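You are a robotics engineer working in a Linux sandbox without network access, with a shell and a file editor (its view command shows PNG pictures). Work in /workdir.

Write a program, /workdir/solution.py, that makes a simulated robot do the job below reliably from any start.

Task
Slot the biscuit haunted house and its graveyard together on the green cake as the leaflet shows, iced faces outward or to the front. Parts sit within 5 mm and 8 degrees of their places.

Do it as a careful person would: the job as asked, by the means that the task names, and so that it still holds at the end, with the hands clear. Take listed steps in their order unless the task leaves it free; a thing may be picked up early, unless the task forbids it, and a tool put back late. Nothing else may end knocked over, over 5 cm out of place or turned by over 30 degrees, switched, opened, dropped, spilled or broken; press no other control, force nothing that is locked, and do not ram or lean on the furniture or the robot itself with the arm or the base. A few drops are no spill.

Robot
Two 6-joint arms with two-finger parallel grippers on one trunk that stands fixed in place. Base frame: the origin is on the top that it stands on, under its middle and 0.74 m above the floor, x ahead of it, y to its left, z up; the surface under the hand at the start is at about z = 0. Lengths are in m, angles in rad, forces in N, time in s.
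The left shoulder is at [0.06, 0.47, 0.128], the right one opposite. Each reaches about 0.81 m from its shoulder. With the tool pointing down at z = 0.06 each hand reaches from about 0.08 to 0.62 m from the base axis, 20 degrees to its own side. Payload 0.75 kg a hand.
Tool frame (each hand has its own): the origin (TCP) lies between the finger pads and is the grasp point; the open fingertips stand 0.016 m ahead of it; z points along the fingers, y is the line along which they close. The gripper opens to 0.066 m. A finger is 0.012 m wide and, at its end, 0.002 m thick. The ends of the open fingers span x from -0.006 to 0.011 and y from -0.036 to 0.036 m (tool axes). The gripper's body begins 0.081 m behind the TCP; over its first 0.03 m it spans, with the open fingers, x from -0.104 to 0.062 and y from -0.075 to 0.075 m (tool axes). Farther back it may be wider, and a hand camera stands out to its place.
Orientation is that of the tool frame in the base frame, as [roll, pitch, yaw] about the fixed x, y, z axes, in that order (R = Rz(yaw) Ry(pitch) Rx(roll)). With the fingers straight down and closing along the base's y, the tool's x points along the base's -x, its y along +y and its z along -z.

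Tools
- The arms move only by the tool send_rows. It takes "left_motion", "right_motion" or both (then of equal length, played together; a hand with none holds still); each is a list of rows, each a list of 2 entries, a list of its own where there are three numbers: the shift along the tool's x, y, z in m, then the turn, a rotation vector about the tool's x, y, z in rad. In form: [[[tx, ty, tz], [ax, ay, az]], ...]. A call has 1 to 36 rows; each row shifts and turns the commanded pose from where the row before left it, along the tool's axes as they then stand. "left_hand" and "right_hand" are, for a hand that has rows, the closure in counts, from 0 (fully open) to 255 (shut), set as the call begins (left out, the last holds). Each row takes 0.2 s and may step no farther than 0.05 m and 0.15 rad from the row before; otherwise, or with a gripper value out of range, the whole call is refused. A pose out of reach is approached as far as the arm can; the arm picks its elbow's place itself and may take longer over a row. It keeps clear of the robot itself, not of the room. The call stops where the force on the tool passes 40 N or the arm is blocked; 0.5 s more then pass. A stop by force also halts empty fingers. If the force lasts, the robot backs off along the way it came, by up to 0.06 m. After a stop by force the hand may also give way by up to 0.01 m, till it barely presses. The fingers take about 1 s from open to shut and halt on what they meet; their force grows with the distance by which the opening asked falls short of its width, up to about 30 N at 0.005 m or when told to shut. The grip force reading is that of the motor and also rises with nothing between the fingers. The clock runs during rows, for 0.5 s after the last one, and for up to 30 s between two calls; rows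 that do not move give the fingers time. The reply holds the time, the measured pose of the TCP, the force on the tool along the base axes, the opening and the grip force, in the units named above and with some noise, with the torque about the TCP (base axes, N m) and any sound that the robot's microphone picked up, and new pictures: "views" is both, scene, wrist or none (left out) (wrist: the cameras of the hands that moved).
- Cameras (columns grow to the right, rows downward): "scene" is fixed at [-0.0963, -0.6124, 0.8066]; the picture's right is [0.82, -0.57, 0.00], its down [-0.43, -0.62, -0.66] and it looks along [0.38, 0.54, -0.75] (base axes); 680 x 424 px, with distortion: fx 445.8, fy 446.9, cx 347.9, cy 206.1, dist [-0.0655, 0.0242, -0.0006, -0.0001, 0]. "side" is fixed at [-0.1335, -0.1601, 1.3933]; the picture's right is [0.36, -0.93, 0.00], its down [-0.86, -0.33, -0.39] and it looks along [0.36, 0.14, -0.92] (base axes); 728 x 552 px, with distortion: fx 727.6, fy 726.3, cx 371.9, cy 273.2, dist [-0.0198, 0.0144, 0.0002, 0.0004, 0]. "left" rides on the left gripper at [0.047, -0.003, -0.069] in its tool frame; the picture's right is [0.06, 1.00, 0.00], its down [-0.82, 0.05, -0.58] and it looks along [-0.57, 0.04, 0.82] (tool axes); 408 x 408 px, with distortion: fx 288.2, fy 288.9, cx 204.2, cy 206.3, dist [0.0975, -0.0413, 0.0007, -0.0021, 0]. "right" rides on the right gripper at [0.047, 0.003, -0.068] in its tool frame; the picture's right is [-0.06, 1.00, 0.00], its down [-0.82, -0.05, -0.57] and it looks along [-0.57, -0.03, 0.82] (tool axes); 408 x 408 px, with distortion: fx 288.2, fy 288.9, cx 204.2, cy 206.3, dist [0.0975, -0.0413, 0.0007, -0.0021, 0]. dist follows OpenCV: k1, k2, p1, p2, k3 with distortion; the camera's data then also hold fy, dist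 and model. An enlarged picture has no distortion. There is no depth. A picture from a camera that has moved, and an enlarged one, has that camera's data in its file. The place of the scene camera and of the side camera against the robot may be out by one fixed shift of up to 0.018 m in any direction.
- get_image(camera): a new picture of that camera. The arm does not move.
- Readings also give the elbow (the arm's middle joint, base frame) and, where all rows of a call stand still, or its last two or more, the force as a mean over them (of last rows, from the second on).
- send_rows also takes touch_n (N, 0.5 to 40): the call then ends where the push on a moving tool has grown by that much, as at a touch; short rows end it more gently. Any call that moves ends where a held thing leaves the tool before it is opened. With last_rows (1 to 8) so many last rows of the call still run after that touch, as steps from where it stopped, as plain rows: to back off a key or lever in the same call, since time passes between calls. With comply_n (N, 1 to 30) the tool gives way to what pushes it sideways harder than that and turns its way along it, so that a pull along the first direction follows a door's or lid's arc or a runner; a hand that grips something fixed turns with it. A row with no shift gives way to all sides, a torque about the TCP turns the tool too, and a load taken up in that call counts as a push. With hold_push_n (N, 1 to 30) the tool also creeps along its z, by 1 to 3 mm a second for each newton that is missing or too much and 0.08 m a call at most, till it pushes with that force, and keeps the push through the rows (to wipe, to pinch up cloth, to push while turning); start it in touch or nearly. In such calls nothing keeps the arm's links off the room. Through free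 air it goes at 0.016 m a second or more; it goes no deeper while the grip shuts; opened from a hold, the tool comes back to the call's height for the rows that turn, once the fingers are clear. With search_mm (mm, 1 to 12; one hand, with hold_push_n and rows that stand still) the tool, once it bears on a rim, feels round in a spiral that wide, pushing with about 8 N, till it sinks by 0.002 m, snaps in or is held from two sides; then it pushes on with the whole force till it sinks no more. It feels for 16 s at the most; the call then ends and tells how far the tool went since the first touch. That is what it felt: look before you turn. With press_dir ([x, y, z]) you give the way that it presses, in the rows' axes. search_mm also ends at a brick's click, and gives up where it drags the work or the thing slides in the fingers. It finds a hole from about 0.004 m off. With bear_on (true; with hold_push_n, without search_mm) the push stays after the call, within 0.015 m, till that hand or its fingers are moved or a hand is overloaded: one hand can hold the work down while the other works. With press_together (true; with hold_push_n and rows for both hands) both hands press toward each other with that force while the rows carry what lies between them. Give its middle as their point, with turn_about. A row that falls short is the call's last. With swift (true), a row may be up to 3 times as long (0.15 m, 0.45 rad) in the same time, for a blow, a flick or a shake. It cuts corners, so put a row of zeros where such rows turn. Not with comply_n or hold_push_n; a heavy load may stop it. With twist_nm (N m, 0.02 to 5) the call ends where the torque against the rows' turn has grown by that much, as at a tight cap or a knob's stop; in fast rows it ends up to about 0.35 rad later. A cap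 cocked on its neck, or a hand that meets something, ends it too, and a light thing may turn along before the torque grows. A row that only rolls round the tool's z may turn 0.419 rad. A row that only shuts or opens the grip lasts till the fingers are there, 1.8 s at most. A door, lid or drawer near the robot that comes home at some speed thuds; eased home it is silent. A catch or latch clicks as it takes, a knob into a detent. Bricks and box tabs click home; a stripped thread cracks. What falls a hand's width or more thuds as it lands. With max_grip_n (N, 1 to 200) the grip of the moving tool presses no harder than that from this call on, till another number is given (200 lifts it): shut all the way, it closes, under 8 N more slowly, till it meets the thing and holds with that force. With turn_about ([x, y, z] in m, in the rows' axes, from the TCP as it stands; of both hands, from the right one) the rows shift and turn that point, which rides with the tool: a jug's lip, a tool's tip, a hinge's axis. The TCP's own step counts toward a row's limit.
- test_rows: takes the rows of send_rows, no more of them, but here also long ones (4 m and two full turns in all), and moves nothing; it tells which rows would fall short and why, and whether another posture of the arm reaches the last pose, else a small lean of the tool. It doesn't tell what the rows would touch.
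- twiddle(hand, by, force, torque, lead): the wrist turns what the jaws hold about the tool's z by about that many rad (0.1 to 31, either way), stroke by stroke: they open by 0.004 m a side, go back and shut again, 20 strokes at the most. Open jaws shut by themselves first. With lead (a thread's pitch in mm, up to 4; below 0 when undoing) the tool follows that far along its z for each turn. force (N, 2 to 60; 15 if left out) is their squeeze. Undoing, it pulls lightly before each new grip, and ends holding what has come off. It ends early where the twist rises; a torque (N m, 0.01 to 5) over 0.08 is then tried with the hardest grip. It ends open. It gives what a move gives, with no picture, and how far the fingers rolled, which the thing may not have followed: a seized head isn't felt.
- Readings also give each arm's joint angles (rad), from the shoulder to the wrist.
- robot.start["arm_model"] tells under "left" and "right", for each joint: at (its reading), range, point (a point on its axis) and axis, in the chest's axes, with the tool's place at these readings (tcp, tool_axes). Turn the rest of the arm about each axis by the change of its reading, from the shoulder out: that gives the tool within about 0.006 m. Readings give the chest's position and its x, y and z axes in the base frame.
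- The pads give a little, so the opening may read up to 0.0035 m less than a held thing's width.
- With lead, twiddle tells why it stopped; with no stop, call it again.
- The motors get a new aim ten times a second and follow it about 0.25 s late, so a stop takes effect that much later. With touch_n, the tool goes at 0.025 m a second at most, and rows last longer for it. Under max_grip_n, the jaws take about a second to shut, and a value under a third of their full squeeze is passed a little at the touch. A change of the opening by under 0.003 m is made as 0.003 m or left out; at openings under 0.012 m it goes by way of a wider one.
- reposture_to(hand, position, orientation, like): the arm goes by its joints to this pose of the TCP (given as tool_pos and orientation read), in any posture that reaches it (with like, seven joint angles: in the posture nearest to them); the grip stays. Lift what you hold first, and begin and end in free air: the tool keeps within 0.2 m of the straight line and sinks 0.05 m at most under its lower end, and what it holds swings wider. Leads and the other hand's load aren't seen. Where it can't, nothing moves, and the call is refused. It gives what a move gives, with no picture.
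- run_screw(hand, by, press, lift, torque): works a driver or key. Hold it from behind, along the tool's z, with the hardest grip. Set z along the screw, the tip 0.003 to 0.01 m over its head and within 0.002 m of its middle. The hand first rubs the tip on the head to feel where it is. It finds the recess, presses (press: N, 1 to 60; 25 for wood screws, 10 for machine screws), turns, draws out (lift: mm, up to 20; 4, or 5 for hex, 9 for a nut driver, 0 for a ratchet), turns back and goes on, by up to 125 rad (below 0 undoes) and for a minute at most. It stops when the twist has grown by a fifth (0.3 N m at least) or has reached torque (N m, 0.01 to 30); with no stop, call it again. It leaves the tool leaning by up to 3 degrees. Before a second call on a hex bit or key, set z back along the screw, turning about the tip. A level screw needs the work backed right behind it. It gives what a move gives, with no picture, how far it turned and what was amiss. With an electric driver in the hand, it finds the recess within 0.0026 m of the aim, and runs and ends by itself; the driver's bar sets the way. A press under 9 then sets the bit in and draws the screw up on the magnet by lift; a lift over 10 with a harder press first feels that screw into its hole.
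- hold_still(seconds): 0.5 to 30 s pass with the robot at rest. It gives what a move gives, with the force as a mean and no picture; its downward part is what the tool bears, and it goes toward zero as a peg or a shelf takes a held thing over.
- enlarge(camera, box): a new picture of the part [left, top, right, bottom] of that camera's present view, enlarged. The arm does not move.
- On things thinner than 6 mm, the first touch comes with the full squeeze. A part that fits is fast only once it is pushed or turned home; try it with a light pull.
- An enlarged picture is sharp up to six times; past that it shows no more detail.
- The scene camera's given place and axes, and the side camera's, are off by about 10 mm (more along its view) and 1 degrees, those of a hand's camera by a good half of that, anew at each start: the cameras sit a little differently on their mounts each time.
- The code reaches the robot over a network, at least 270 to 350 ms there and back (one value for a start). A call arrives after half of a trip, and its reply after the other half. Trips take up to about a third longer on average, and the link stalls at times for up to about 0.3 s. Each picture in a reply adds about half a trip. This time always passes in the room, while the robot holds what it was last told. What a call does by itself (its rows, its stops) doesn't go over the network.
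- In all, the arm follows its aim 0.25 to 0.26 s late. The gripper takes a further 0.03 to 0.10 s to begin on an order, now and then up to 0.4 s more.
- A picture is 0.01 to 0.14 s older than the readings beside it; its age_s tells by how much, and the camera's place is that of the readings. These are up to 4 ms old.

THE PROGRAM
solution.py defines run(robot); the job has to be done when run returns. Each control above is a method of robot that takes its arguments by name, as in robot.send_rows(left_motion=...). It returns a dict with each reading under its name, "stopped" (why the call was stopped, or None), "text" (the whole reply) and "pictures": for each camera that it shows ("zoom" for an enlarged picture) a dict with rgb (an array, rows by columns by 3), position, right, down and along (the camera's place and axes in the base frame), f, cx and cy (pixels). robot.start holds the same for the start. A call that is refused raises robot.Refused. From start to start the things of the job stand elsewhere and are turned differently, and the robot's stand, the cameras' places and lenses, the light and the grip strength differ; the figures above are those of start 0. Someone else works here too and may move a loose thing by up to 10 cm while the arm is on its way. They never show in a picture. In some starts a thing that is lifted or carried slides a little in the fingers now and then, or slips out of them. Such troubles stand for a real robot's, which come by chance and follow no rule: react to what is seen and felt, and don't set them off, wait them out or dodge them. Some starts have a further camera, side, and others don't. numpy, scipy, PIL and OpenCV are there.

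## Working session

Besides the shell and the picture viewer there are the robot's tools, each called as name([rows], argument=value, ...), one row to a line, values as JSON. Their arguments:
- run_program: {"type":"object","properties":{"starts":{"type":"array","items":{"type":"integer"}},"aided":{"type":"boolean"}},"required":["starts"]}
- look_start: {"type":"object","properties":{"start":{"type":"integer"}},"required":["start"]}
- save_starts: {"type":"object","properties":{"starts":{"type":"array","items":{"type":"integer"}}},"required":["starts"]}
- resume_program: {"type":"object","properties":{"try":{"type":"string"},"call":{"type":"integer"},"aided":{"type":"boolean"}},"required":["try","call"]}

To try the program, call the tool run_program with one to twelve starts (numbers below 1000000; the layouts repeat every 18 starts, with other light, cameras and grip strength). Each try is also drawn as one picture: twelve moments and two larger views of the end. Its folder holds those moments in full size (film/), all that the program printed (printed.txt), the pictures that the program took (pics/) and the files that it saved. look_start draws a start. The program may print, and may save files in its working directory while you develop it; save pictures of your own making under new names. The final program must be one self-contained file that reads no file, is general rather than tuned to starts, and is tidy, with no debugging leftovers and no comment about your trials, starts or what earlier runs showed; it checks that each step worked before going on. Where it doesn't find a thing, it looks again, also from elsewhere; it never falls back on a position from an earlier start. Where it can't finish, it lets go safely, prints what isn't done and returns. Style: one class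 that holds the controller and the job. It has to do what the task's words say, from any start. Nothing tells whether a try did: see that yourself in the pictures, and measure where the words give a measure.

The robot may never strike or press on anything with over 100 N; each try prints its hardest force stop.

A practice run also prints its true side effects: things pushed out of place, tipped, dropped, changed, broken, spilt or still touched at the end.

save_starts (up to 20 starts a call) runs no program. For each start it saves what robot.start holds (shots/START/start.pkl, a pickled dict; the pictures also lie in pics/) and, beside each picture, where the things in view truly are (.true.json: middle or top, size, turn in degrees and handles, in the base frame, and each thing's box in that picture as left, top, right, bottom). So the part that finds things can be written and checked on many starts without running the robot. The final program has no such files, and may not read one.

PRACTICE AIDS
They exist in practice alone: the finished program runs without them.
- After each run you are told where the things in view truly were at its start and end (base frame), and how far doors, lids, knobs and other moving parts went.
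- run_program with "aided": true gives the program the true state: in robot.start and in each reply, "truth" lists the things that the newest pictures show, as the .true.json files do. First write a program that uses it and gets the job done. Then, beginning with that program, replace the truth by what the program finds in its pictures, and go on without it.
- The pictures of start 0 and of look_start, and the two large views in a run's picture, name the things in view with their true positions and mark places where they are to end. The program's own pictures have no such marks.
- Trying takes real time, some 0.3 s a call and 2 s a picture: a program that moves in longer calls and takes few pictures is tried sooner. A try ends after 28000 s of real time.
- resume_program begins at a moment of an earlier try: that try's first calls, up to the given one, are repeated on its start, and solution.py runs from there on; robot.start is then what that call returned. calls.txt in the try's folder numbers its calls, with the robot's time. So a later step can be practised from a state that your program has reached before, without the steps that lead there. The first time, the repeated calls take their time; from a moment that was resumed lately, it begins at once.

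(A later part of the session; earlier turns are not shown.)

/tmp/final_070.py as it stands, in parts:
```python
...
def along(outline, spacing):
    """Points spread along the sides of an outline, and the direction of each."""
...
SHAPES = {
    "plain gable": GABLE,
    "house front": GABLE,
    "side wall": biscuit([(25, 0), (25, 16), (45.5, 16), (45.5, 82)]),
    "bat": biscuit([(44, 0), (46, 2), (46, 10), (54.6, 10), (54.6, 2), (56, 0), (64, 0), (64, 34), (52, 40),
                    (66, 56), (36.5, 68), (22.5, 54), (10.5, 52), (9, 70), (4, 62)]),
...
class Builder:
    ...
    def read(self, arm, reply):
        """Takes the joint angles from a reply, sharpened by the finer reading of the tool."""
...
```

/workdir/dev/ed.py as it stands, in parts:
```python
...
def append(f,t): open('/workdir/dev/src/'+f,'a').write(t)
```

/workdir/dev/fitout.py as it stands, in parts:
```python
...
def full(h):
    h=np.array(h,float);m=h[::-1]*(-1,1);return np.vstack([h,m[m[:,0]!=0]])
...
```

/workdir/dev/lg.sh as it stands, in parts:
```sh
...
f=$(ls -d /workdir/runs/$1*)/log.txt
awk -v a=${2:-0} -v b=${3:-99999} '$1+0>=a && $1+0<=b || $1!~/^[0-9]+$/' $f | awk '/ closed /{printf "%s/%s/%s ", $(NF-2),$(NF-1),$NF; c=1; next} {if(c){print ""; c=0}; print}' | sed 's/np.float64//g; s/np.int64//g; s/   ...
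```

run_program(starts=[440006,126014,140,141,148,143], aided=true)

```text
start 440006: the program ran to its end; ended at 745 s after 311 calls; force stops 0; side effects: none; picture: runs/076_start440006/film.png
truly, at the start (base frame, m): gingerbread house front middle [0.424, 0.461, 0.078], turned -89.0 degrees; gingerbread side wall middle [0.273, 0.521, 0.047], turned -89.0 degrees; gingerbread side wall middle [0.275, 0.397, 0.047], turned -89.0 degrees; split tree biscuit middle [0.348, 0.52, 0.057], turned -89.0 degrees; pointed tree biscuit middle [0.35, 0.4, 0.055], turned -89.0 degrees; ghost biscuit middle [0.205, 0.366, 0.041], turned -89.0 degrees; gravestone biscuit middle [0.203, 0.554, 0.035], turned -89.0 degrees; gravestone biscuit middle [0.203, 0.492, 0.035], turned -89.0 degrees; gravestone biscuit middle [0.204, 0.43, 0.035], turned -89.0 degrees; plain gingerbread gable middle [0.388, -0.229, 0.078], turned -91.0 degrees; bat biscuit middle [0.223, -0.226, 0.041], turned -91.0 degrees; roof biscuit middle [0.278, -0.227, 0.053], turned -91.0 degrees; roof biscuit middle [0.333, -0.228, 0.053], turned -91.0 degrees; sugar pumpkin middle [0.553, -0.242, 0.023], turned -162.0 degrees; fence biscuit middle [0.17, -0.139, 0.032], turned -91.0 degrees; fence biscuit middle [0.168, -0.232, 0.032], turned -91.0 degrees
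truly, at the end (base frame, m): gingerbread house front middle [0.424, 0.461, 0.078], turned -89.0 degrees; gingerbread side wall middle [0.273, 0.521, 0.047], turned -89.0 degrees; gingerbread side wall middle [0.275, 0.397, 0.047], turned -89.0 degrees; split tree biscuit middle [0.348, 0.52, 0.057], turned -89.0 degrees; pointed tree biscuit middle [0.35, 0.4, 0.055], turned -89.0 degrees; ghost biscuit middle [0.205, 0.366, 0.041], turned -89.0 degrees; gravestone biscuit middle [0.202, 0.554, 0.035], turned -89.0 degrees; gravestone biscuit middle [0.203, 0.492, 0.035], turned -89.0 degrees; gravestone biscuit middle [0.204, 0.43, 0.035], turned -89.0 degrees; plain gingerbread gable middle [0.388, -0.229, 0.078], turned -91.0 degrees; bat biscuit middle [0.223, -0.227, 0.049], turned -91.0 degrees; roof biscuit middle [0.278, -0.227, 0.053], turned -91.0 degrees; roof biscuit middle [0.333, -0.228, 0.053], turned -91.0 degrees; sugar pumpkin middle [0.553, -0.242, 0.023], turned -162.0 degrees; fence biscuit middle [0.171, -0.135, 0.039], turned -91.0 degrees; fence biscuit middle [0.168, -0.232, 0.032], turned -91.0 degrees
bat it is not where it was
bat it is not where it was
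calls 311 pics 51 robot s 412 all s 435 cpu 23

start 126014: the program ran to its end; ended at 799 s after 349 calls; force stops 0; side effects: none; picture: runs/076_start126014/film.png
truly, at the start (base frame, m): gingerbread house front middle [0.424, 0.461, 0.078], turned -89.0 degrees; gingerbread side wall middle [0.273, 0.521, 0.047], turned -89.0 degrees; gingerbread side wall middle [0.275, 0.397, 0.047], turned -89.0 degrees; split tree biscuit middle [0.348, 0.52, 0.057], turned -89.0 degrees; pointed tree biscuit middle [0.35, 0.4, 0.055], turned -89.0 degrees; ghost biscuit middle [0.205, 0.366, 0.041], turned -89.0 degrees; gravestone biscuit middle [0.203, 0.554, 0.035], turned -89.0 degrees; gravestone biscuit middle [0.203, 0.492, 0.035], turned -89.0 degrees; gravestone biscuit middle [0.204, 0.43, 0.035], turned -89.0 degrees; plain gingerbread gable middle [0.388, -0.229, 0.078], turned -91.0 degrees; bat biscuit middle [0.223, -0.226, 0.041], turned -91.0 degrees; roof biscuit middle [0.278, -0.227, 0.053], turned -91.0 degrees; roof biscuit middle [0.333, -0.228, 0.053], turned -91.0 degrees; sugar pumpkin middle [0.553, -0.242, 0.023], turned -162.0 degrees; fence biscuit middle [0.17, -0.139, 0.032], turned -91.0 degrees; fence biscuit middle [0.168, -0.232, 0.032], turned -91.0 degrees
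truly, at the end (base frame, m): gingerbread house front middle [0.424, 0.461, 0.078], turned -89.0 degrees; gingerbread side wall middle [0.273, 0.521, 0.047], turned -89.0 degrees; gingerbread side wall middle [0.275, 0.397, 0.047], turned -89.0 degrees; split tree biscuit middle [0.348, 0.52, 0.057], turned -89.0 degrees; pointed tree biscuit middle [0.35, 0.4, 0.055], turned -89.0 degrees; ghost biscuit middle [0.205, 0.366, 0.041], turned -89.0 degrees; gravestone biscuit middle [0.171, 0.552, 0.019], turned -88.0 degrees; gravestone biscuit middle [0.203, 0.492, 0.035], turned -89.0 degrees; gravestone biscuit middle [0.204, 0.43, 0.035], turned -89.0 degrees; plain gingerbread gable middle [0.388, -0.229, 0.078], turned -91.0 degrees; bat biscuit middle [0.196, -0.226, 0.043], turned -94.0 degrees; roof biscuit middle [0.278, -0.227, 0.053], turned -91.0 degrees; roof biscuit middle [0.333, -0.228, 0.053], turned -91.0 degrees; sugar pumpkin middle [0.553, -0.242, 0.023], turned -162.0 degrees; fence biscuit middle [0.17, -0.142, 0.04], turned -92.0 degrees; fence biscuit middle [0.167, -0.232, 0.032], turned -91.0 degrees
bat the fingers did not close on it
bat it is not where it was
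bat the fingers did not close on it
calls 349 pics 55 robot s 452 all s 475 cpu 24

start 140: the program ran to its end; ended at 875 s after 367 calls; force stops 0; side effects: none; picture: runs/076_start140/film.png
truly, at the start (base frame, m): gingerbread house front middle [0.424, 0.461, 0.078], turned -89.0 degrees; gingerbread side wall middle [0.273, 0.521, 0.047], turned -89.0 degrees; gingerbread side wall middle [0.275, 0.397, 0.047], turned -89.0 degrees; split tree biscuit middle [0.348, 0.52, 0.057], turned -89.0 degrees; pointed tree biscuit middle [0.35, 0.4, 0.055], turned -89.0 degrees; ghost biscuit middle [0.205, 0.366, 0.041], turned -89.0 degrees; gravestone biscuit middle [0.203, 0.554, 0.035], turned -89.0 degrees; gravestone biscuit middle [0.203, 0.492, 0.035], turned -89.0 degrees; gravestone biscuit middle [0.204, 0.43, 0.035], turned -89.0 degrees; plain gingerbread gable middle [0.388, -0.229, 0.078], turned -91.0 degrees; bat biscuit middle [0.223, -0.226, 0.041], turned -91.0 degrees; roof biscuit middle [0.278, -0.227, 0.053], turned -91.0 degrees; roof biscuit middle [0.333, -0.228, 0.053], turned -91.0 degrees; sugar pumpkin middle [0.553, -0.242, 0.023], turned -162.0 degrees; fence biscuit middle [0.17, -0.139, 0.032], turned -91.0 degrees; fence biscuit middle [0.168, -0.232, 0.032], turned -91.0 degrees
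truly, at the end (base frame, m): gingerbread house front middle [0.424, 0.461, 0.078], turned -89.0 degrees; gingerbread side wall middle [0.273, 0.521, 0.047], turned -89.0 degrees; gingerbread side wall middle [0.275, 0.397, 0.047], turned -89.0 degrees; split tree biscuit middle [0.348, 0.52, 0.057], turned -89.0 degrees; pointed tree biscuit middle [0.35, 0.4, 0.055], turned -89.0 degrees; ghost biscuit middle [0.205, 0.366, 0.041], turned -89.0 degrees; gravestone biscuit middle [0.202, 0.554, 0.035], turned -89.0 degrees; gravestone biscuit middle [0.203, 0.492, 0.035], turned -89.0 degrees; gravestone biscuit middle [0.204, 0.43, 0.035], turned -89.0 degrees; plain gingerbread gable middle [0.388, -0.229, 0.078], turned -91.0 degrees; bat biscuit middle [0.223, -0.229, 0.048], turned -91.0 degrees; roof biscuit middle [0.278, -0.227, 0.053], turned -91.0 degrees; roof biscuit middle [0.333, -0.228, 0.053], turned -91.0 degrees; sugar pumpkin middle [0.661, -0.451, 0.018], turned 144.0 degrees; fence biscuit middle [0.17, -0.139, 0.032], turned -91.0 degrees; fence biscuit middle [0.168, -0.232, 0.032], turned -91.0 degrees
calls 367 pics 54 robot s 509 all s 531 cpu 23

start 141: the program ran to its end; ended at 739 s after 314 calls; force stops 0; side effects: none; picture: runs/076_start141/film.png
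truly, at the start (base frame, m): gingerbread house front middle [0.407, 0.485, 0.078], turned -87.0 degrees; gingerbread side wall middle [0.254, 0.54, 0.047], turned -87.0 degrees; gingerbread side wall middle [0.26, 0.416, 0.047], turned -87.0 degrees; split tree biscuit middle [0.329, 0.541, 0.057], turned -87.0 degrees; pointed tree biscuit middle [0.335, 0.422, 0.055], turned -87.0 degrees; ghost biscuit middle [0.192, 0.382, 0.041], turned -87.0 degrees; gravestone biscuit middle [0.182, 0.57, 0.035], turned -87.0 degrees; gravestone biscuit middle [0.185, 0.508, 0.035], turned -87.0 degrees; gravestone biscuit middle [0.189, 0.446, 0.035], turned -87.0 degrees; plain gingerbread gable middle [0.462, -0.208, 0.078], turned -92.0 degrees; bat biscuit middle [0.298, -0.201, 0.041], turned -92.0 degrees; roof biscuit middle [0.353, -0.204, 0.053], turned -92.0 degrees; roof biscuit middle [0.408, -0.206, 0.053], turned -92.0 degrees; sugar pumpkin middle [0.069, -0.161, 0.023], turned 105.0 degrees; fence biscuit middle [0.246, -0.114, 0.032], turned -92.0 degrees; fence biscuit middle [0.242, -0.207, 0.032], turned -92.0 degrees
truly, at the end (base frame, m): gingerbread house front middle [0.407, 0.485, 0.078], turned -87.0 degrees; gingerbread side wall middle [0.254, 0.54, 0.047], turned -87.0 degrees; gingerbread side wall middle [0.26, 0.416, 0.047], turned -87.0 degrees; split tree biscuit middle [0.329, 0.541, 0.057], turned -87.0 degrees; pointed tree biscuit middle [0.335, 0.422, 0.055], turned -87.0 degrees; ghost biscuit middle [0.192, 0.382, 0.041], turned -87.0 degrees; gravestone biscuit middle [0.182, 0.567, 0.041], turned -87.0 degrees; gravestone biscuit middle [0.185, 0.508, 0.035], turned -87.0 degrees; gravestone biscuit middle [0.189, 0.446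, 0.035], turned -87.0 degrees; plain gingerbread gable middle [0.462, -0.208, 0.078], turned -92.0 degrees; bat biscuit middle [0.298, -0.2, 0.049], turned -92.0 degrees; roof biscuit middle [0.353, -0.204, 0.053], turned -92.0 degrees; roof biscuit middle [0.408, -0.206, 0.053], turned -92.0 degrees; sugar pumpkin middle [0.069, -0.161, 0.023], turned 105.0 degrees; fence biscuit middle [0.246, -0.118, 0.04], turned -92.0 degrees; fence biscuit middle [0.242, -0.207, 0.032], turned -92.0 degrees
bat it is not where it was
calls 314 pics 50 robot s 408 all s 429 cpu 21

start 148: the program ran to its end; ended at 757 s after 343 calls; force stops 0; side effects: none; picture: runs/076_start148/film.png
truly, at the start (base frame, m): gingerbread house front middle [0.44, 0.359, 0.078], turned -90.0 degrees; gingerbread side wall middle [0.29, 0.421, 0.047], turned -90.0 degrees; gingerbread side wall middle [0.29, 0.297, 0.047], turned -90.0 degrees; split tree biscuit middle [0.365, 0.419, 0.057], turned -90.0 degrees; pointed tree biscuit middle [0.365, 0.299, 0.055], turned -90.0 degrees; ghost biscuit middle [0.22, 0.267, 0.041], turned -90.0 degrees; gravestone biscuit middle [0.22, 0.455, 0.035], turned -90.0 degrees; gravestone biscuit middle [0.22, 0.393, 0.035], turned -90.0 degrees; gravestone biscuit middle [0.22, 0.331, 0.035], turned -90.0 degrees; plain gingerbread gable middle [0.45, -0.27, 0.078], turned -90.0 degrees; bat biscuit middle [0.285, -0.27, 0.041], turned -90.0 degrees; roof biscuit middle [0.34, -0.27, 0.053], turned -90.0 degrees; roof biscuit middle [0.395, -0.27, 0.053], turned -90.0 degrees; sugar pumpkin middle [0.225, -0.46, 0.023], turned 39.0 degrees; fence biscuit middle [0.23, -0.185, 0.032], turned -90.0 degrees; fence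 biscuit middle [0.23, -0.278, 0.032], turned -90.0 degrees
truly, at the end (base frame, m): gingerbread house front middle [0.44, 0.359, 0.078], turned -90.0 degrees; gingerbread side wall middle [0.29, 0.421, 0.047], turned -90.0 degrees; gingerbread side wall middle [0.29, 0.297, 0.047], turned -90.0 degrees; split tree biscuit middle [0.365, 0.419, 0.057], turned -90.0 degrees; pointed tree biscuit middle [0.365, 0.299, 0.055], turned -90.0 degrees; ghost biscuit middle [0.22, 0.267, 0.041], turned -90.0 degrees; gravestone biscuit middle [0.221, 0.455, 0.035], turned -90.0 degrees; gravestone biscuit middle [0.22, 0.393, 0.035], turned -90.0 degrees; gravestone biscuit middle [0.22, 0.331, 0.035], turned -90.0 degrees; plain gingerbread gable middle [0.45, -0.27, 0.078], turned -90.0 degrees; bat biscuit middle [0.285, -0.267, 0.048], turned -90.0 degrees; roof biscuit middle [0.34, -0.27, 0.053], turned -90.0 degrees; roof biscuit middle [0.395, -0.27, 0.053], turned -90.0 degrees; sugar pumpkin middle [0.225, -0.46, 0.023], turned 39.0 degrees; fence biscuit middle [0.23, -0.186, 0.032], turned -90.0 degrees; fence biscuit middle [0.23, -0.278, 0.032], turned -90.0 degrees
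calls 343 pics 49 robot s 417 all s 439 cpu 23

start 143: the program ran to its end; ended at 853 s after 374 calls; force stops 0; side effects: none; picture: runs/076_start143/film.png
truly, at the start (base frame, m): gingerbread house front middle [0.47, 0.365, 0.078], turned -87.0 degrees; gingerbread side wall middle [0.317, 0.42, 0.047], turned -87.0 degrees; gingerbread side wall middle [0.323, 0.296, 0.047], turned -87.0 degrees; split tree biscuit middle [0.392, 0.421, 0.057], turned -87.0 degrees; pointed tree biscuit middle [0.398, 0.302, 0.055], turned -87.0 degrees; ghost biscuit middle [0.255, 0.263, 0.041], turned -87.0 degrees; gravestone biscuit middle [0.245, 0.45, 0.035], turned -87.0 degrees; gravestone biscuit middle [0.248, 0.388, 0.035], turned -87.0 degrees; gravestone biscuit middle [0.251, 0.326, 0.035], turned -87.0 degrees; plain gingerbread gable middle [0.437, -0.376, 0.078], turned -95.0 degrees; bat biscuit middle [0.272, -0.361, 0.041], turned -95.0 degrees; roof biscuit middle [0.327, -0.366, 0.053], turned -95.0 degrees; roof biscuit middle [0.382, -0.371, 0.053], turned -95.0 degrees; sugar pumpkin middle [0.133, -0.326, 0.023], turned 157.0 degrees; fence biscuit middle [0.225, -0.271, 0.032], turned -95.0 degrees; fence biscuit middle [0.217, -0.364, 0.032], turned -95.0 degrees
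truly, at the end (base frame, m): gingerbread house front middle [0.47, 0.365, 0.078], turned -87.0 degrees; gingerbread side wall middle [0.317, 0.42, 0.047], turned -87.0 degrees; gingerbread side wall middle [0.323, 0.296, 0.047], turned -87.0 degrees; split tree biscuit middle [0.392, 0.421, 0.057], turned -87.0 degrees; pointed tree biscuit middle [0.398, 0.302, 0.055], turned -87.0 degrees; ghost biscuit middle [0.255, 0.263, 0.041], turned -87.0 degrees; gravestone biscuit middle [0.246, 0.45, 0.035], turned -88.0 degrees; gravestone biscuit middle [0.248, 0.388, 0.035], turned -87.0 degrees; gravestone biscuit middle [0.251, 0.326, 0.035], turned -87.0 degrees; plain gingerbread gable middle [0.437, -0.376, 0.078], turned -95.0 degrees; bat biscuit middle [0.245, -0.36, 0.043], turned -98.0 degrees; roof biscuit middle [0.327, -0.366, 0.053], turned -95.0 degrees; roof biscuit middle [0.382, -0.371, 0.053], turned -95.0 degrees; sugar pumpkin middle [0.133, -0.326, 0.023], turned 157.0 degrees; fence biscuit middle [0.226, -0.267, 0.039], turned -95.0 degrees; fence biscuit middle [0.216, -0.364, 0.032], turned -95.0 degrees
bat the fingers did not close on it
bat the fingers did not close on it
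calls 374 pics 54 robot s 484 all s 505 cpu 22
```

```bash
cp /tmp/final_070.py /workdir/solution.py; cd /workdir/runs; for d in 076_start*; do echo == $d; grep -E " plan | closed | lift |TROUBLE|fit (bat|fence|grave)|stop " $d/log.txt | sed -e 's/np.float64//g' | awk '/ plan /{printf "\n%s |",$0;next}{ $1=""; printf "%s |",$0}' | sed -e 's/  */ /g; s/TROUBLE it has wedged the fingers open//; s/stopped in row/row/; s/(.* hand): the held thing left the tool;//' | cut -c1-210; echo; done
```

```text
== 076_start126014

177 plan bat 2.619 left [-2.21 54.11 0. ] [ 0.7 -0.71 0. ] | fit bat [ [(6.2, 4.4), (66.0, 0.1)] |  |
206 plan bat 2.983 left [-5.08 53.25 0. ] [ 0.66 -0.75 0. ] | fit bat [(0.66), (0.66)] 103 [-0. -0.01 -0.01 0.26 -0.35 0.01] | closed bat 4.7 0.0 | closed bat 5.2 0.0 | closed bat 4.4 0.1 | TROUBLE the fingers 
254 plan bat 2.898 left [-2.27 53.26 0. ] [ 0.71 -0.7 0. ] | fit bat [(0.36), (0.36)] 66 [-0. 0.03 0.04 -0.07 0. -0.01] | TROUBLE it is not where it was |
268 plan bat 3.307 left [-5.72 53.74 0. ] [ 0.67 -0.75 0. ] | fit bat [(0.67), (0.64)] 104 [ 0.01 -0. 0.53 0.08 -0.74 -0.01] | closed bat 7.3 0.1 | closed bat 4.4 0.0 | closed bat 5.2 0.0 | TROUBLE the fingers 
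297 plan fence 2.317 left [-4.63 30.09 0. ] [ 0.42 -0.91 0. ] | fit fence [ [(5.7, 3.9), (66.0, 0.2)] | closed fence 5.7 4.0 | lift 0.02 5.7 3.7 |  |
324 plan gravestone 0.182 left [ 0.09 45.15 0. ] [-0.18 -0.98 0. ] | fit gravestone [(0.87)] 26 [ 0.04 0.01 0.21 -0.14 0.71 -0.02] | closed gravestone 5.7 3.4 | lift 0.02 5.7 3.1 |  |

== 076_start140

176 plan bat 3.002 left [-3.15 54.69 0. ] [ 0.68 -0.73 0. ] | fit bat [(0.59), (0.59)] 113 [-0.01 0.01 1.06 -0.28 0.17 -0. ] | closed bat 5.7 4.0 | lift 0.02 5.7 4.3 |  |
206 plan bat 3.071 left [-4.75 52.44 0. ] [ 0.7 -0.72 0. ] | fit bat [(0.58), (0.58)] 75 [-0.03 0.03 -0.5 0.08 1.07 0.01] | closed bat 5.7 3.6 | lift 0.02 5.7 3.7 |  |
239 plan bat 2.667 left [-1.16 53.97 0. ] [ 0.69 -0.72 0. ] | fit bat [(0.83)] 76 [-0.12 0.09 -0.17 0.01 0.26 0.02] | closed bat 6.0 4.9 | lift 0.02 6.0 4.1 |  |
274 plan bat 3.228 left [-5.38 53.21 0. ] [ 0.7 -0.72 0. ] | fit bat [(0.6), (0.26)] 118 [ 0.14 0.07 0.41 -0.46 -0. -0.09] | closed bat 6.0 3.3 | lift 0.02 6.0 3.4 |  |
307 plan fence 2.211 left [-2.53 29.24 0. ] [ 0.42 -0.91 0. ] | fit fence [(0.83)] 72 [-0.26 0.01 0.04 -0.11 0.04 0.07] | closed fence 6.0 4.0 | lift 0.02 6.0 3.4 |  |
343 plan gravestone 0.193 left [ 1.24 43.86 0. ] [-0.23 -0.97 0. ] | fit gravestone [(0.79)] 30 [-0.12 0.1 -0.23 0.25 -0.45 0.05] | closed gravestone 5.7 3.8 | lift 0.02 5.7 4.1 |  |

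== 076_start141

158 plan bat 3.048 left [-1.96 53.69 0. ] [ 0.65 -0.76 0. ] | fit bat [(0.85)] 120 [ 0.12 0.04 0.09 0.23 -0.01 -0.07] | closed bat 5.9 2.7 | lift 0.02 5.9 3.3 |  |
190 plan bat 3.064 left [-5.43 52.55 0. ] [ 0.69 -0.73 0. ] | fit bat [(0.46), (0.22)] 78 [-0.02 0.01 0.04 -0.98 0.78 0.02] | closed bat 5.9 2.8 | lift 0.02 5.9 2.5 |  |
216 plan bat 3.245 left [-14.35 42.71 0. ] [ 0.66 -0.75 0. ] | fit bat [(0.6), (0.42)] 107 [ 0.29 0.11 0.42 0.64 1.17 -0.23] | closed bat 5.9 2.2 | lift 0.02 5.9 2.8 |  |
253 plan bat 2.231 left [-2.95 53.08 0. ] [ 0.69 -0.72 0. ] | fit bat [(0.37), (0.18)] 76 [-0.02 -0.05 0.26 -1.32 1.76 0.07] | TROUBLE it is not where it was |
272 plan fence 1.977 left [ 2.2 29.08 0. ] [ 0.32 -0.95 0. ] | fit fence [(0.88)] 75 [-0.21 -0.03 0.03 -0.14 0.23 0.06] | closed fence 5.9 3.5 | lift 0.02 5.9 3.2 |  |
293 plan gravestone 0.192 left [ 1.33 45.75 0. ] [-0.13 -0.99 0. ] | fit gravestone [(0.92)] 44 [ 0.06 0.01 0.2 -0.14 0.27 0. ] | closed gravestone 5.9 2.1 | lift 0.02 5.9 2.6 |  |

== 076_start143

174 plan bat 2.423 right [-1.11 51.2 0. ] [ 0.67 -0.75 0. ] | fit bat [ [(65.9, 0.0), (6.1000000000000005, 2.8)] | closed bat 6.1 3.5 | lift 0.02 6.1 2.8 |  |
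203 plan bat 2.196 right [ 2.96 51.39 0. ] [-0.66 -0.75 0. ] | fit bat [ [(65.9, 0.0), (6.1000000000000005, 2.2)] | closed bat 6.1 2.5 | lift 0.02 6.1 2.8 |  |
240 plan bat 2.441 right [-3.2 49.87 0. ] [ 0.64 -0.77 0. ] | fit bat [(0.47), (0.46)] 82 [ 0.01 -0.02 -0.66 1.43 -0.15 0.01] | closed bat 4.8 0.0 | closed bat 6.7 0.1 | closed bat 4.8 0.1 | TROUBLE the fingers
281 plan bat 2.089 right [ 2.71 49.72 0. ] [-0.66 -0.75 0. ] | fit bat [(0.33), (0.41)] 87 [ 0.04 -0.03 -0.43 -4.26 -1.04 -0.07] | closed bat 5.1 0.0 | closed bat 5.8 0.2 | closed bat 5.1 0.0 | TROUBLE the fing
328 plan fence 4.324 right [-19.65 27.79 0. ] [-0.23 -0.97 0. ] | fit fence [ [(65.9, 0.0), (5.8, 3.7)] | closed fence 5.8 3.5 | lift 0.02 5.8 3.9 |  |
352 plan gravestone 1.318 left [ 2.29 45.97 0. ] [ 0.12 -0.99 0. ] | fit gravestone [(0.88)] 44 [-0.04 -0. 0.26 -0.32 -0.17 0.02] | closed gravestone 6.1 2.7 | lift 0.02 6.1 2.3 |  |

== 076_start148

158 plan bat 4.351 left [-16.9 39.12 0. ] [ 0.87 -0.49 0. ] | fit bat [(0.8)] 101 [-0.18 0.06 -0.57 0.22 0.34 0.02] | closed bat 5.9 3.5 | lift 0.02 5.9 3.4 |  |
185 plan bat 4.538 left [-16.73 43.12 0. ] [ 0.86 -0.51 0. ] | fit bat [(0.83)] 94 [ 0.08 0.23 0.17 -0.16 -0.09 -0.25] | closed bat 5.9 3.5 | lift 0.02 5.9 3.4 |  |
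216 plan bat 4.368 left [-15.74 41.93 0. ] [ 0.89 -0.46 0. ] | fit bat [(0.68), (0.68)] 84 [-0.11 -0.02 0.49 -1.15 0.72 0.08] | closed bat 5.9 3.1 | lift 0.02 5.9 3.1 |  |
250 plan bat 4.121 left [-16.06 41.74 0. ] [ 0.88 -0.48 0. ] | fit bat [(0.69), (0.69)] 95 [ 0.02 0.11 0.6 -0.51 -0.4 -0.07] | closed bat 5.9 3.7 | lift 0.02 5.9 3.1 |  |
281 plan fence 3.886 left [-0.61 37.71 0. ] [ 0.62 -0.79 0. ] | fit fence [(0.71), (0.71)] 67 [-0.09 0.02 0.29 -0.36 -0.11 0.03] | closed fence 5.9 3.3 | lift 0.02 5.9 3.6 |  |
310 plan gravestone 0.427 left [ 1.15 40.62 0. ] [-0.02 -1. 0. ] | fit gravestone [(0.68), (0.68)] 30 [-0.03 0.03 0.15 -0.13 -0.07 0.01] | closed gravestone 5.9 3.6 | lift 0.02 5.9 3.7 |  |

== 076_start440006

166 plan bat 3.214 left [-11.74 45.69 0. ] [ 0.74 -0.68 0. ] | fit bat [(0.91)] 102 [ 0.06 0.05 0.23 -0.11 -0.07 -0.05] | closed bat 5.9 3.4 | lift 0.02 5.9 4.2 |  |
194 plan bat 2.823 left [-4.74 53.65 0. ] [ 0.7 -0.71 0. ] | fit bat [(0.39), (0.2)] 75 [-0.02 -0.03 0.13 -0.89 1.41 0.04] | TROUBLE it is not where it was |
227 plan bat 2.658 left [-1.72 54.98 0. ] [ 0.71 -0.7 0. ] | fit bat [(0.41), (0.3)] 74 [-0.04 0.01 0.14 -0.9 1.17 0.03] | closed bat 5.9 3.2 | lift 0.02 5.9 3.2 |  |
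246 plan bat 3.064 left [-2.34 52.97 0. ] [ 0.71 -0.71 0. ] | fit bat [(0.36), (0.21)] 81 [ 0.01 0.01 0.01 -0.82 0.48 -0.03] | TROUBLE it is not where it was |
260 plan fence 2.122 left [-2.09 28.94 0. ] [ 0.39 -0.92 0. ] | fit fence [(0.87)] 72 [-0.1 -0.01 -0.08 0.02 0.19 0.03] | closed fence 5.9 3.5 | lift 0.02 5.9 4.6 |  |
280 plan gravestone 0.177 left [ 0.23 45.63 0. ] [-0.21 -0.98 0. ] | fit gravestone [(0.89)] 30 [ 0.1 -0.02 0.38 -0.38 -0.42 -0.04] | closed gravestone 5.6 3.2 | lift 0.02 5.6 3.8 |  |
```

```bash
cd /workdir/runs; for d in 076_start*; do echo == $d; grep -E " lift " $d/log.txt | tr '\n' '|'; echo; done; sed -n '/plan bat/,$p' 076_start440006/log.txt | head -24 | cut -c1-150;  sed -n '/plan bat/,$p' 076_start126014/log.txt | head -22 | cut -c1-150; grep -n "def fit_part" -A26 /workdir/dev/src/n_look.py | cut -c1-160
```

```text
== 076_start126014
192 lift 0.02 6.0 3.4|314 lift 0.02 5.7 3.7|342 lift 0.02 5.7 3.1|
== 076_start140
196 lift 0.02 5.7 4.3|232 lift 0.02 5.7 3.7|260 lift 0.02 6.0 4.1|299 lift 0.02 6.0 3.4|334 lift 0.02 6.0 3.4|360 lift 0.02 5.7 4.1|
== 076_start141
178 lift 0.02 5.9 3.3|206 lift 0.02 5.9 2.5|243 lift 0.02 5.9 2.8|286 lift 0.02 5.9 3.2|308 lift 0.02 5.9 2.6|
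== 076_start143
190 lift 0.02 6.1 2.8|233 lift 0.02 6.1 2.8|344 lift 0.02 5.8 3.9|366 lift 0.02 6.1 2.3|
== 076_start148
178 lift 0.02 5.9 3.4|207 lift 0.02 5.9 3.4|241 lift 0.02 5.9 3.1|272 lift 0.02 5.9 3.1|299 lift 0.02 5.9 3.6|335 lift 0.02 5.9 3.7|
== 076_start440006
184 lift 0.02 5.9 4.2|240 lift 0.02 5.9 3.2|273 lift 0.02 5.9 4.6|304 lift 0.02 5.6 3.8|
166 plan bat 3.214 left [-11.74  45.69   0.  ] [ 0.74 -0.68  0.  ]
171 phase 1 10.333 True
171 travel left [[229, -153, 104]]
175 rack right 0.84 272 [-0.37 -0.31  0.    0.    0.    0.25]
175 fit bat [np.float64(0.91)] 102 [ 0.06  0.05  0.23 -0.11 -0.07 -0.05]
175 settled left 0 [ 1.54 -0.01 -1.28 -3.96  0.53 -5.11]
179 settled left 2 [ 0.56  0.1  -0.5  -0.46  3.85 -1.53]
180 run-up 10.5
182 closed bat 5.9 3.4
184 lift 0.02 5.9 4.2
189 settled left 4 [ 0.57  0.49  0.04  4.6  -2.61 -0.99]
194 TROUBLE it has wedged the fingers open
194 plan bat 2.823 left [-4.74 53.65  0.  ] [ 0.7  -0.71  0.  ]
221 phase 8 10.333 True
221 travel left [[228, -177, 113]]
225 rack right 0.69 204 [ 0.28 -0.07  0.    0.    0.   -2.16]
225 fit bat [np.float64(0.39), np.float64(0.2)] 75 [-0.02 -0.03  0.13 -0.89  1.41  0.04]
225 vantage right 3.974 0.334 54 121
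225 travel right [[349, -370, 250]]
227 rack right 0.82 938 [0.23 0.44 0.   0.   0.   1.86]
227 TROUBLE it is not where it was
227 plan bat 2.658 left [-1.72 54.98  0.  ] [ 0.71 -0.7   0.  ]
230 phase 0 10.333 True
230 travel left [[229, -178, 115]]
177 plan bat 2.619 left [-2.21 54.11  0.  ] [ 0.7  -0.71  0.  ]
180 phase 0 10.362 True
180 travel left [[229, -179, 115]]
183 rack right 0.75 157 [-0.57  0.    0.    0.    0.   -0.7 ]
183 fit bat [np.float64(0.67), np.float64(0.67)] 74 [-0.06  0.06 -0.91  0.73  0.15 -0.  ]
184 settled left 1 [-0.73  0.16 -0.54 -3.75 -0.33  1.63]
187 settled left 1 [-0.07  0.53 -0.71 -2.09 -1.19 -4.58]
188 run-up 10.4
190 closed bat 6.0 3.5
192 lift 0.02 6.0 3.4
194 TEXT ['stopped in row 3 (left hand): the held thing left the tool; the commanded pose is now the measured one']
194 stop left stopped in row 3 (left hand): the held thing left the tool;  [(6.2, 4.4), (66.0, 0.1)]
201 settled left 7 [ 0.16 -2.02  0.05  1.64  1.93 -7.42]
206 TROUBLE it has wedged the fingers open
206 plan bat 2.983 left [-5.08 53.25  0.  ] [ 0.66 -0.75  0.  ]
219 phase 3 10.362 True
219 travel left [[228, -170, 113]]
223 rack right 0.64 207 [-1.29  0.05  0.    0.    0.   -9.91]
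223 fit bat [np.float64(0.66), np.float64(0.66)] 103 [-0.   -0.01 -0.01  0.26 -0.35  0.01]
224 settled left 1 [  0.08   0.02   0.67 -10.11  -0.72   1.65]
230 settled left 4 [ 0.73  0.03 -0.43 -7.43 -5.66 -0.05]
231 run-up 10.4
89:    def fit_part(self, part, views, T, spread, frame=None, prior=None):
90-        """Fits a part's pose to pictures, starting from T. It may differ from the prior by about the
91-        spread: mm along, and degrees about, the axes of a frame. Both are T if left out."""
92-        spread, frame = np.array(spread) * np.repeat([MM, DEG], 3), T if frame is None else frame
93-        inner, others = invert(frame) @ T, self.things(part)
94-        prior = frame if prior is None else prior @ invert(inner)
95-
96-        def sights(F):
97-            solid = (part.shape, F @ inner)
98-            return [(view, visible_edges(view, [solid], F, others + [solid])) for view in views]
99-
100-        def fitted(F):
101-            F = refine(sights(F), F, spread, (7, 5, 4, 3), prior).pose
102-            return refine(sights(F), F, spread, (3, 2, 2), prior)
103-
104-        fits = [fitted(frame)]
105-        if fits[0].support < 0.72 or part.shape.round:
106-            shifts = grid(*[(axis * 2 * MM, int(2.5 * s / (2 * MM))) for axis, s in zip(frame[:3, :3].T, spread)])
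107-            if part.shape.round:
108-                poses = T @ turned_at(part.shape.centre, leanings(2.5 * spread[3:].max(), 6 * DEG))
109-                fits.append(fitted(likeliest(views, part.shape, poses, shifts, others) @ invert(inner)))
110-            else:
111-                size = length(np.cross(apply(inner, part.shape.marks)[:, None], np.eye(3))).max(axis=0)
112-                turns = grid(*[(axis * 3 * MM / r, int(2.5 * s * r / (3 * MM)))
113-                               for axis, r, s in zip(np.eye(3), size, spread[3:])])
114-                fits.append(fitted(search(sights(frame), [frame @ pose(R=turn(v)) for v in turns], shifts, 2.5)))
115-        fit = fits[-1] if fits[-1].support > fits[0].support + 0.03 else fits[0]
```

```bash
cd /workdir/dev; rm -rf src; cp -r /tmp/src_070 src; cat > t55.py <<'E'
import glob,re,sys
sys.path.insert(0,'/workdir')
exec(open('/tmp/final_070.py').read())
rows=[]
for f in sorted(glob.glob('/workdir/runs/06[0-4]_*/log.txt')+glob.glob('/workdir/runs/076_*/log.txt')):
    st=None;pend=None;hand=False
    for l in open(f):
        l=l.strip()
        m=re.match(r'\d+ plan (\D+?) ([\d.]+) (left|right) +(handover)? *\[(.*?)\] \[(.*?)\]',l)
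        if m and m[1]!='pumpkin':
            g=dict(kind=m[1],arm=m[3],p=np.array(m[5].split(),float),d=np.array(m[6].split(),float),f=f[14:-8],g=[])
            if pend: g['g']=pend;g['how']='handover';rows.append(g);st=None;pend=None;hand=bool(m[4])
            else: g['how']='take';st=g;hand=False;g['h']=bool(m[4])
            continue
        m=re.match(r'(\d+) closed (\D+?) ([\d. ]+)$',l)
        if m and m[2]!='pumpkin':
            c=[float(x) for x in m[3].split()][-2:]
            if st is not None: st['g']=[c]
            else: pend=[c]
        m=re.match(r'(\d+) lift(?:ed| 0.02) ([\d.]+) ([\d.]+)',l)
        if m and st is not None: st['g'].append([float(m[2]),float(m[3])]);rows.append(st);st=None
        if '=====' in l or 'TROUBLE' in l: pend=None;st=None
print(len(rows))
import matplotlib
E
sed -i '$d' t55.py; cat >> t55.py <<'E'
im=np.full((900,1300,3),255,np.uint8)
for r in rows:
    r['e']=max(g[0]+0.33*g[1] for g in r['g'])
    sh=SHAPES[r['kind']];o=np.vstack([sh.outline,along(sh.outline*1e3,1.0)[0]*1e-3])*1e3
    d=r['d'][:2]/np.linalg.norm(r['d'][:2]);n=np.array([-d[1],d[0]])
    up=-(o-r['p'][:2])@d;ac=(o-r['p'][:2])@n
    w=np.interp(up,[0,11,22,40,86],[6,9,13,18,27])
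    k=abs(ac)<w
    r['deep']=up[k].max();r['mid']=up[abs(ac)<3].max()
E_=np.array([r['e'] for r in rows]);D=np.array([r['deep'] for r in rows])
print(np.percentile(E_,[1,50,90,99]))
for a in range(5,75,4):
    k=(D>=a)&(D<a+4)
    if k.any(): print(a,k.sum(),'mean %.2f'%E_[k].mean(),'stiff',(E_[k]>7.35).sum(),sorted({r['kind'] for r,x in zip(rows,k) if x}))
for k in np.argsort(-E_)[:16]:
    r=rows[k];print(r['f'],r['how'],r['kind'],r['arm'],r['p'][:2],r['d'][:2],r['g'],'deep %.0f mid %.0f'%(r['deep'],r['mid']))
E
python t55.py
```

```text
674
[6.34863 7.02    7.255   7.52062]
5 33 mean 6.88 stiff 2 ['fence', 'ghost', 'gravestone', 'split tree']
9 129 mean 6.98 stiff 3 ['fence', 'ghost', 'gravestone', 'roof', 'side wall']
13 89 mean 6.93 stiff 1 ['bat', 'ghost', 'gravestone', 'pointed tree', 'roof', 'side wall', 'split tree']
17 56 mean 7.02 stiff 0 ['bat', 'fence', 'ghost', 'gravestone', 'plain gable', 'pointed tree', 'roof', 'side wall', 'split tree']
21 80 mean 7.03 stiff 4 ['bat', 'fence', 'gravestone', 'house front', 'plain gable', 'pointed tree', 'roof', 'side wall', 'split tree']
25 89 mean 7.08 stiff 10 ['fence', 'house front', 'plain gable', 'pointed tree', 'roof', 'side wall', 'split tree']
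29 41 mean 7.14 stiff 8 ['bat', 'fence', 'house front', 'plain gable', 'pointed tree', 'roof', 'split tree']
33 36 mean 7.13 stiff 3 ['bat', 'plain gable', 'roof', 'split tree']
37 27 mean 7.02 stiff 2 ['bat', 'plain gable', 'roof', 'split tree']
41 10 mean 7.14 stiff 2 ['bat', 'roof', 'split tree']
45 15 mean 7.08 stiff 2 ['bat', 'plain gable', 'roof', 'split tree']
49 7 mean 7.05 stiff 0 ['bat', 'roof', 'split tree']
53 6 mean 6.92 stiff 0 ['bat', 'roof']
57 6 mean 7.00 stiff 2 ['bat', 'roof', 'split tree']
61 34 mean 6.77 stiff 0 ['bat', 'roof', 'split tree']
65 12 mean 6.90 stiff 0 ['roof']
69 2 mean 6.81 stiff 0 ['roof']
061_start141 take split tree left [ 0.91 44.06] [ 0.03 -1.  ] [[7.1, 2.5], [7.1, 2.2]] deep 58 mid 8
061_start141 take bat left [-4.48 54.29] [ 0.69 -0.73] [[6.5, 3.6], [6.5, 4.3]] deep 32 mid 10
063_start149 take bat right [12.79 44.07] [-0.79 -0.61] [[6.5, 3.7], [6.1, 2.4]] deep 47 mid 38
061_start138 take fence left [-2.77 31.02] [ 0.74 -0.68] [[7.0, 2.0], [7.0, 1.9]] deep 30 mid 30
061_start140 take pointed tree left [17.91 50.6 ] [-0.67 -0.74] [[6.0, 3.3], [6.3, 4.0]] deep 27 mid 22
076_start140 take bat left [-1.16 53.97] [ 0.69 -0.72] [[6.0, 4.9], [6.0, 4.1]] deep 35 mid 15
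060_start146 take pointed tree left [-18.    50.64] [ 0.46 -0.89] [[6.5, 2.0], [6.7, 2.5]] deep 27 mid 27
063_start151 take house front left [7.000e-02 1.178e+02] [ 0.38 -0.92] [[6.1, 3.9], [6.1, 4.3]] deep 27 mid 26
063_start160 take fence right [ 1.86 29.55] [-0.33 -0.94] [[5.9, 4.9], [5.9, 4.2]] deep 28 mid 15
061_start136 take fence right [-1.63 29.36] [-0.13 -0.99] [[6.8, 2.1], [6.5, 1.7]] deep 22 mid 22
061_start140 take split tree left [17.42 64.58] [ 0.32 -0.95] [[6.0, 3.5], [6.0, 4.5]] deep 45 mid 39
064_start18008 take house front left [  0.16 117.49] [-0.09 -1.  ] [[6.0, 3.9], [6.0, 4.4]] deep 27 mid 27
064_start198003 take split tree left [-15.64  68.06] [ 0.33 -0.94] [[5.8, 5.0], [5.8, 4.3]] deep 31 mid 25
061_start148 take ghost left [-8.98 52.95] [ 0.93 -0.37] [[6.8, 1.9], [6.5, 0.9]] deep 6 mid 5
060_start129 take pointed tree left [16.58 49.31] [-0.73 -0.68] [[6.5, 2.8], [6.2, 2.7]] deep 28 mid 20
061_start140 take bat left [-2.59 52.39] [ 0.68 -0.73] [[6.0, 4.2], [6.0, 4.3]] deep 35 mid 13
```

```bash
cd /workdir/dev; python final.py; cmp /workdir/solution.py /tmp/final_070.py && cmp /workdir/solution.py /workdir/runs/070_start300010/solution.py && echo identical
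```

```text
2014 lines; long: []
identical
```

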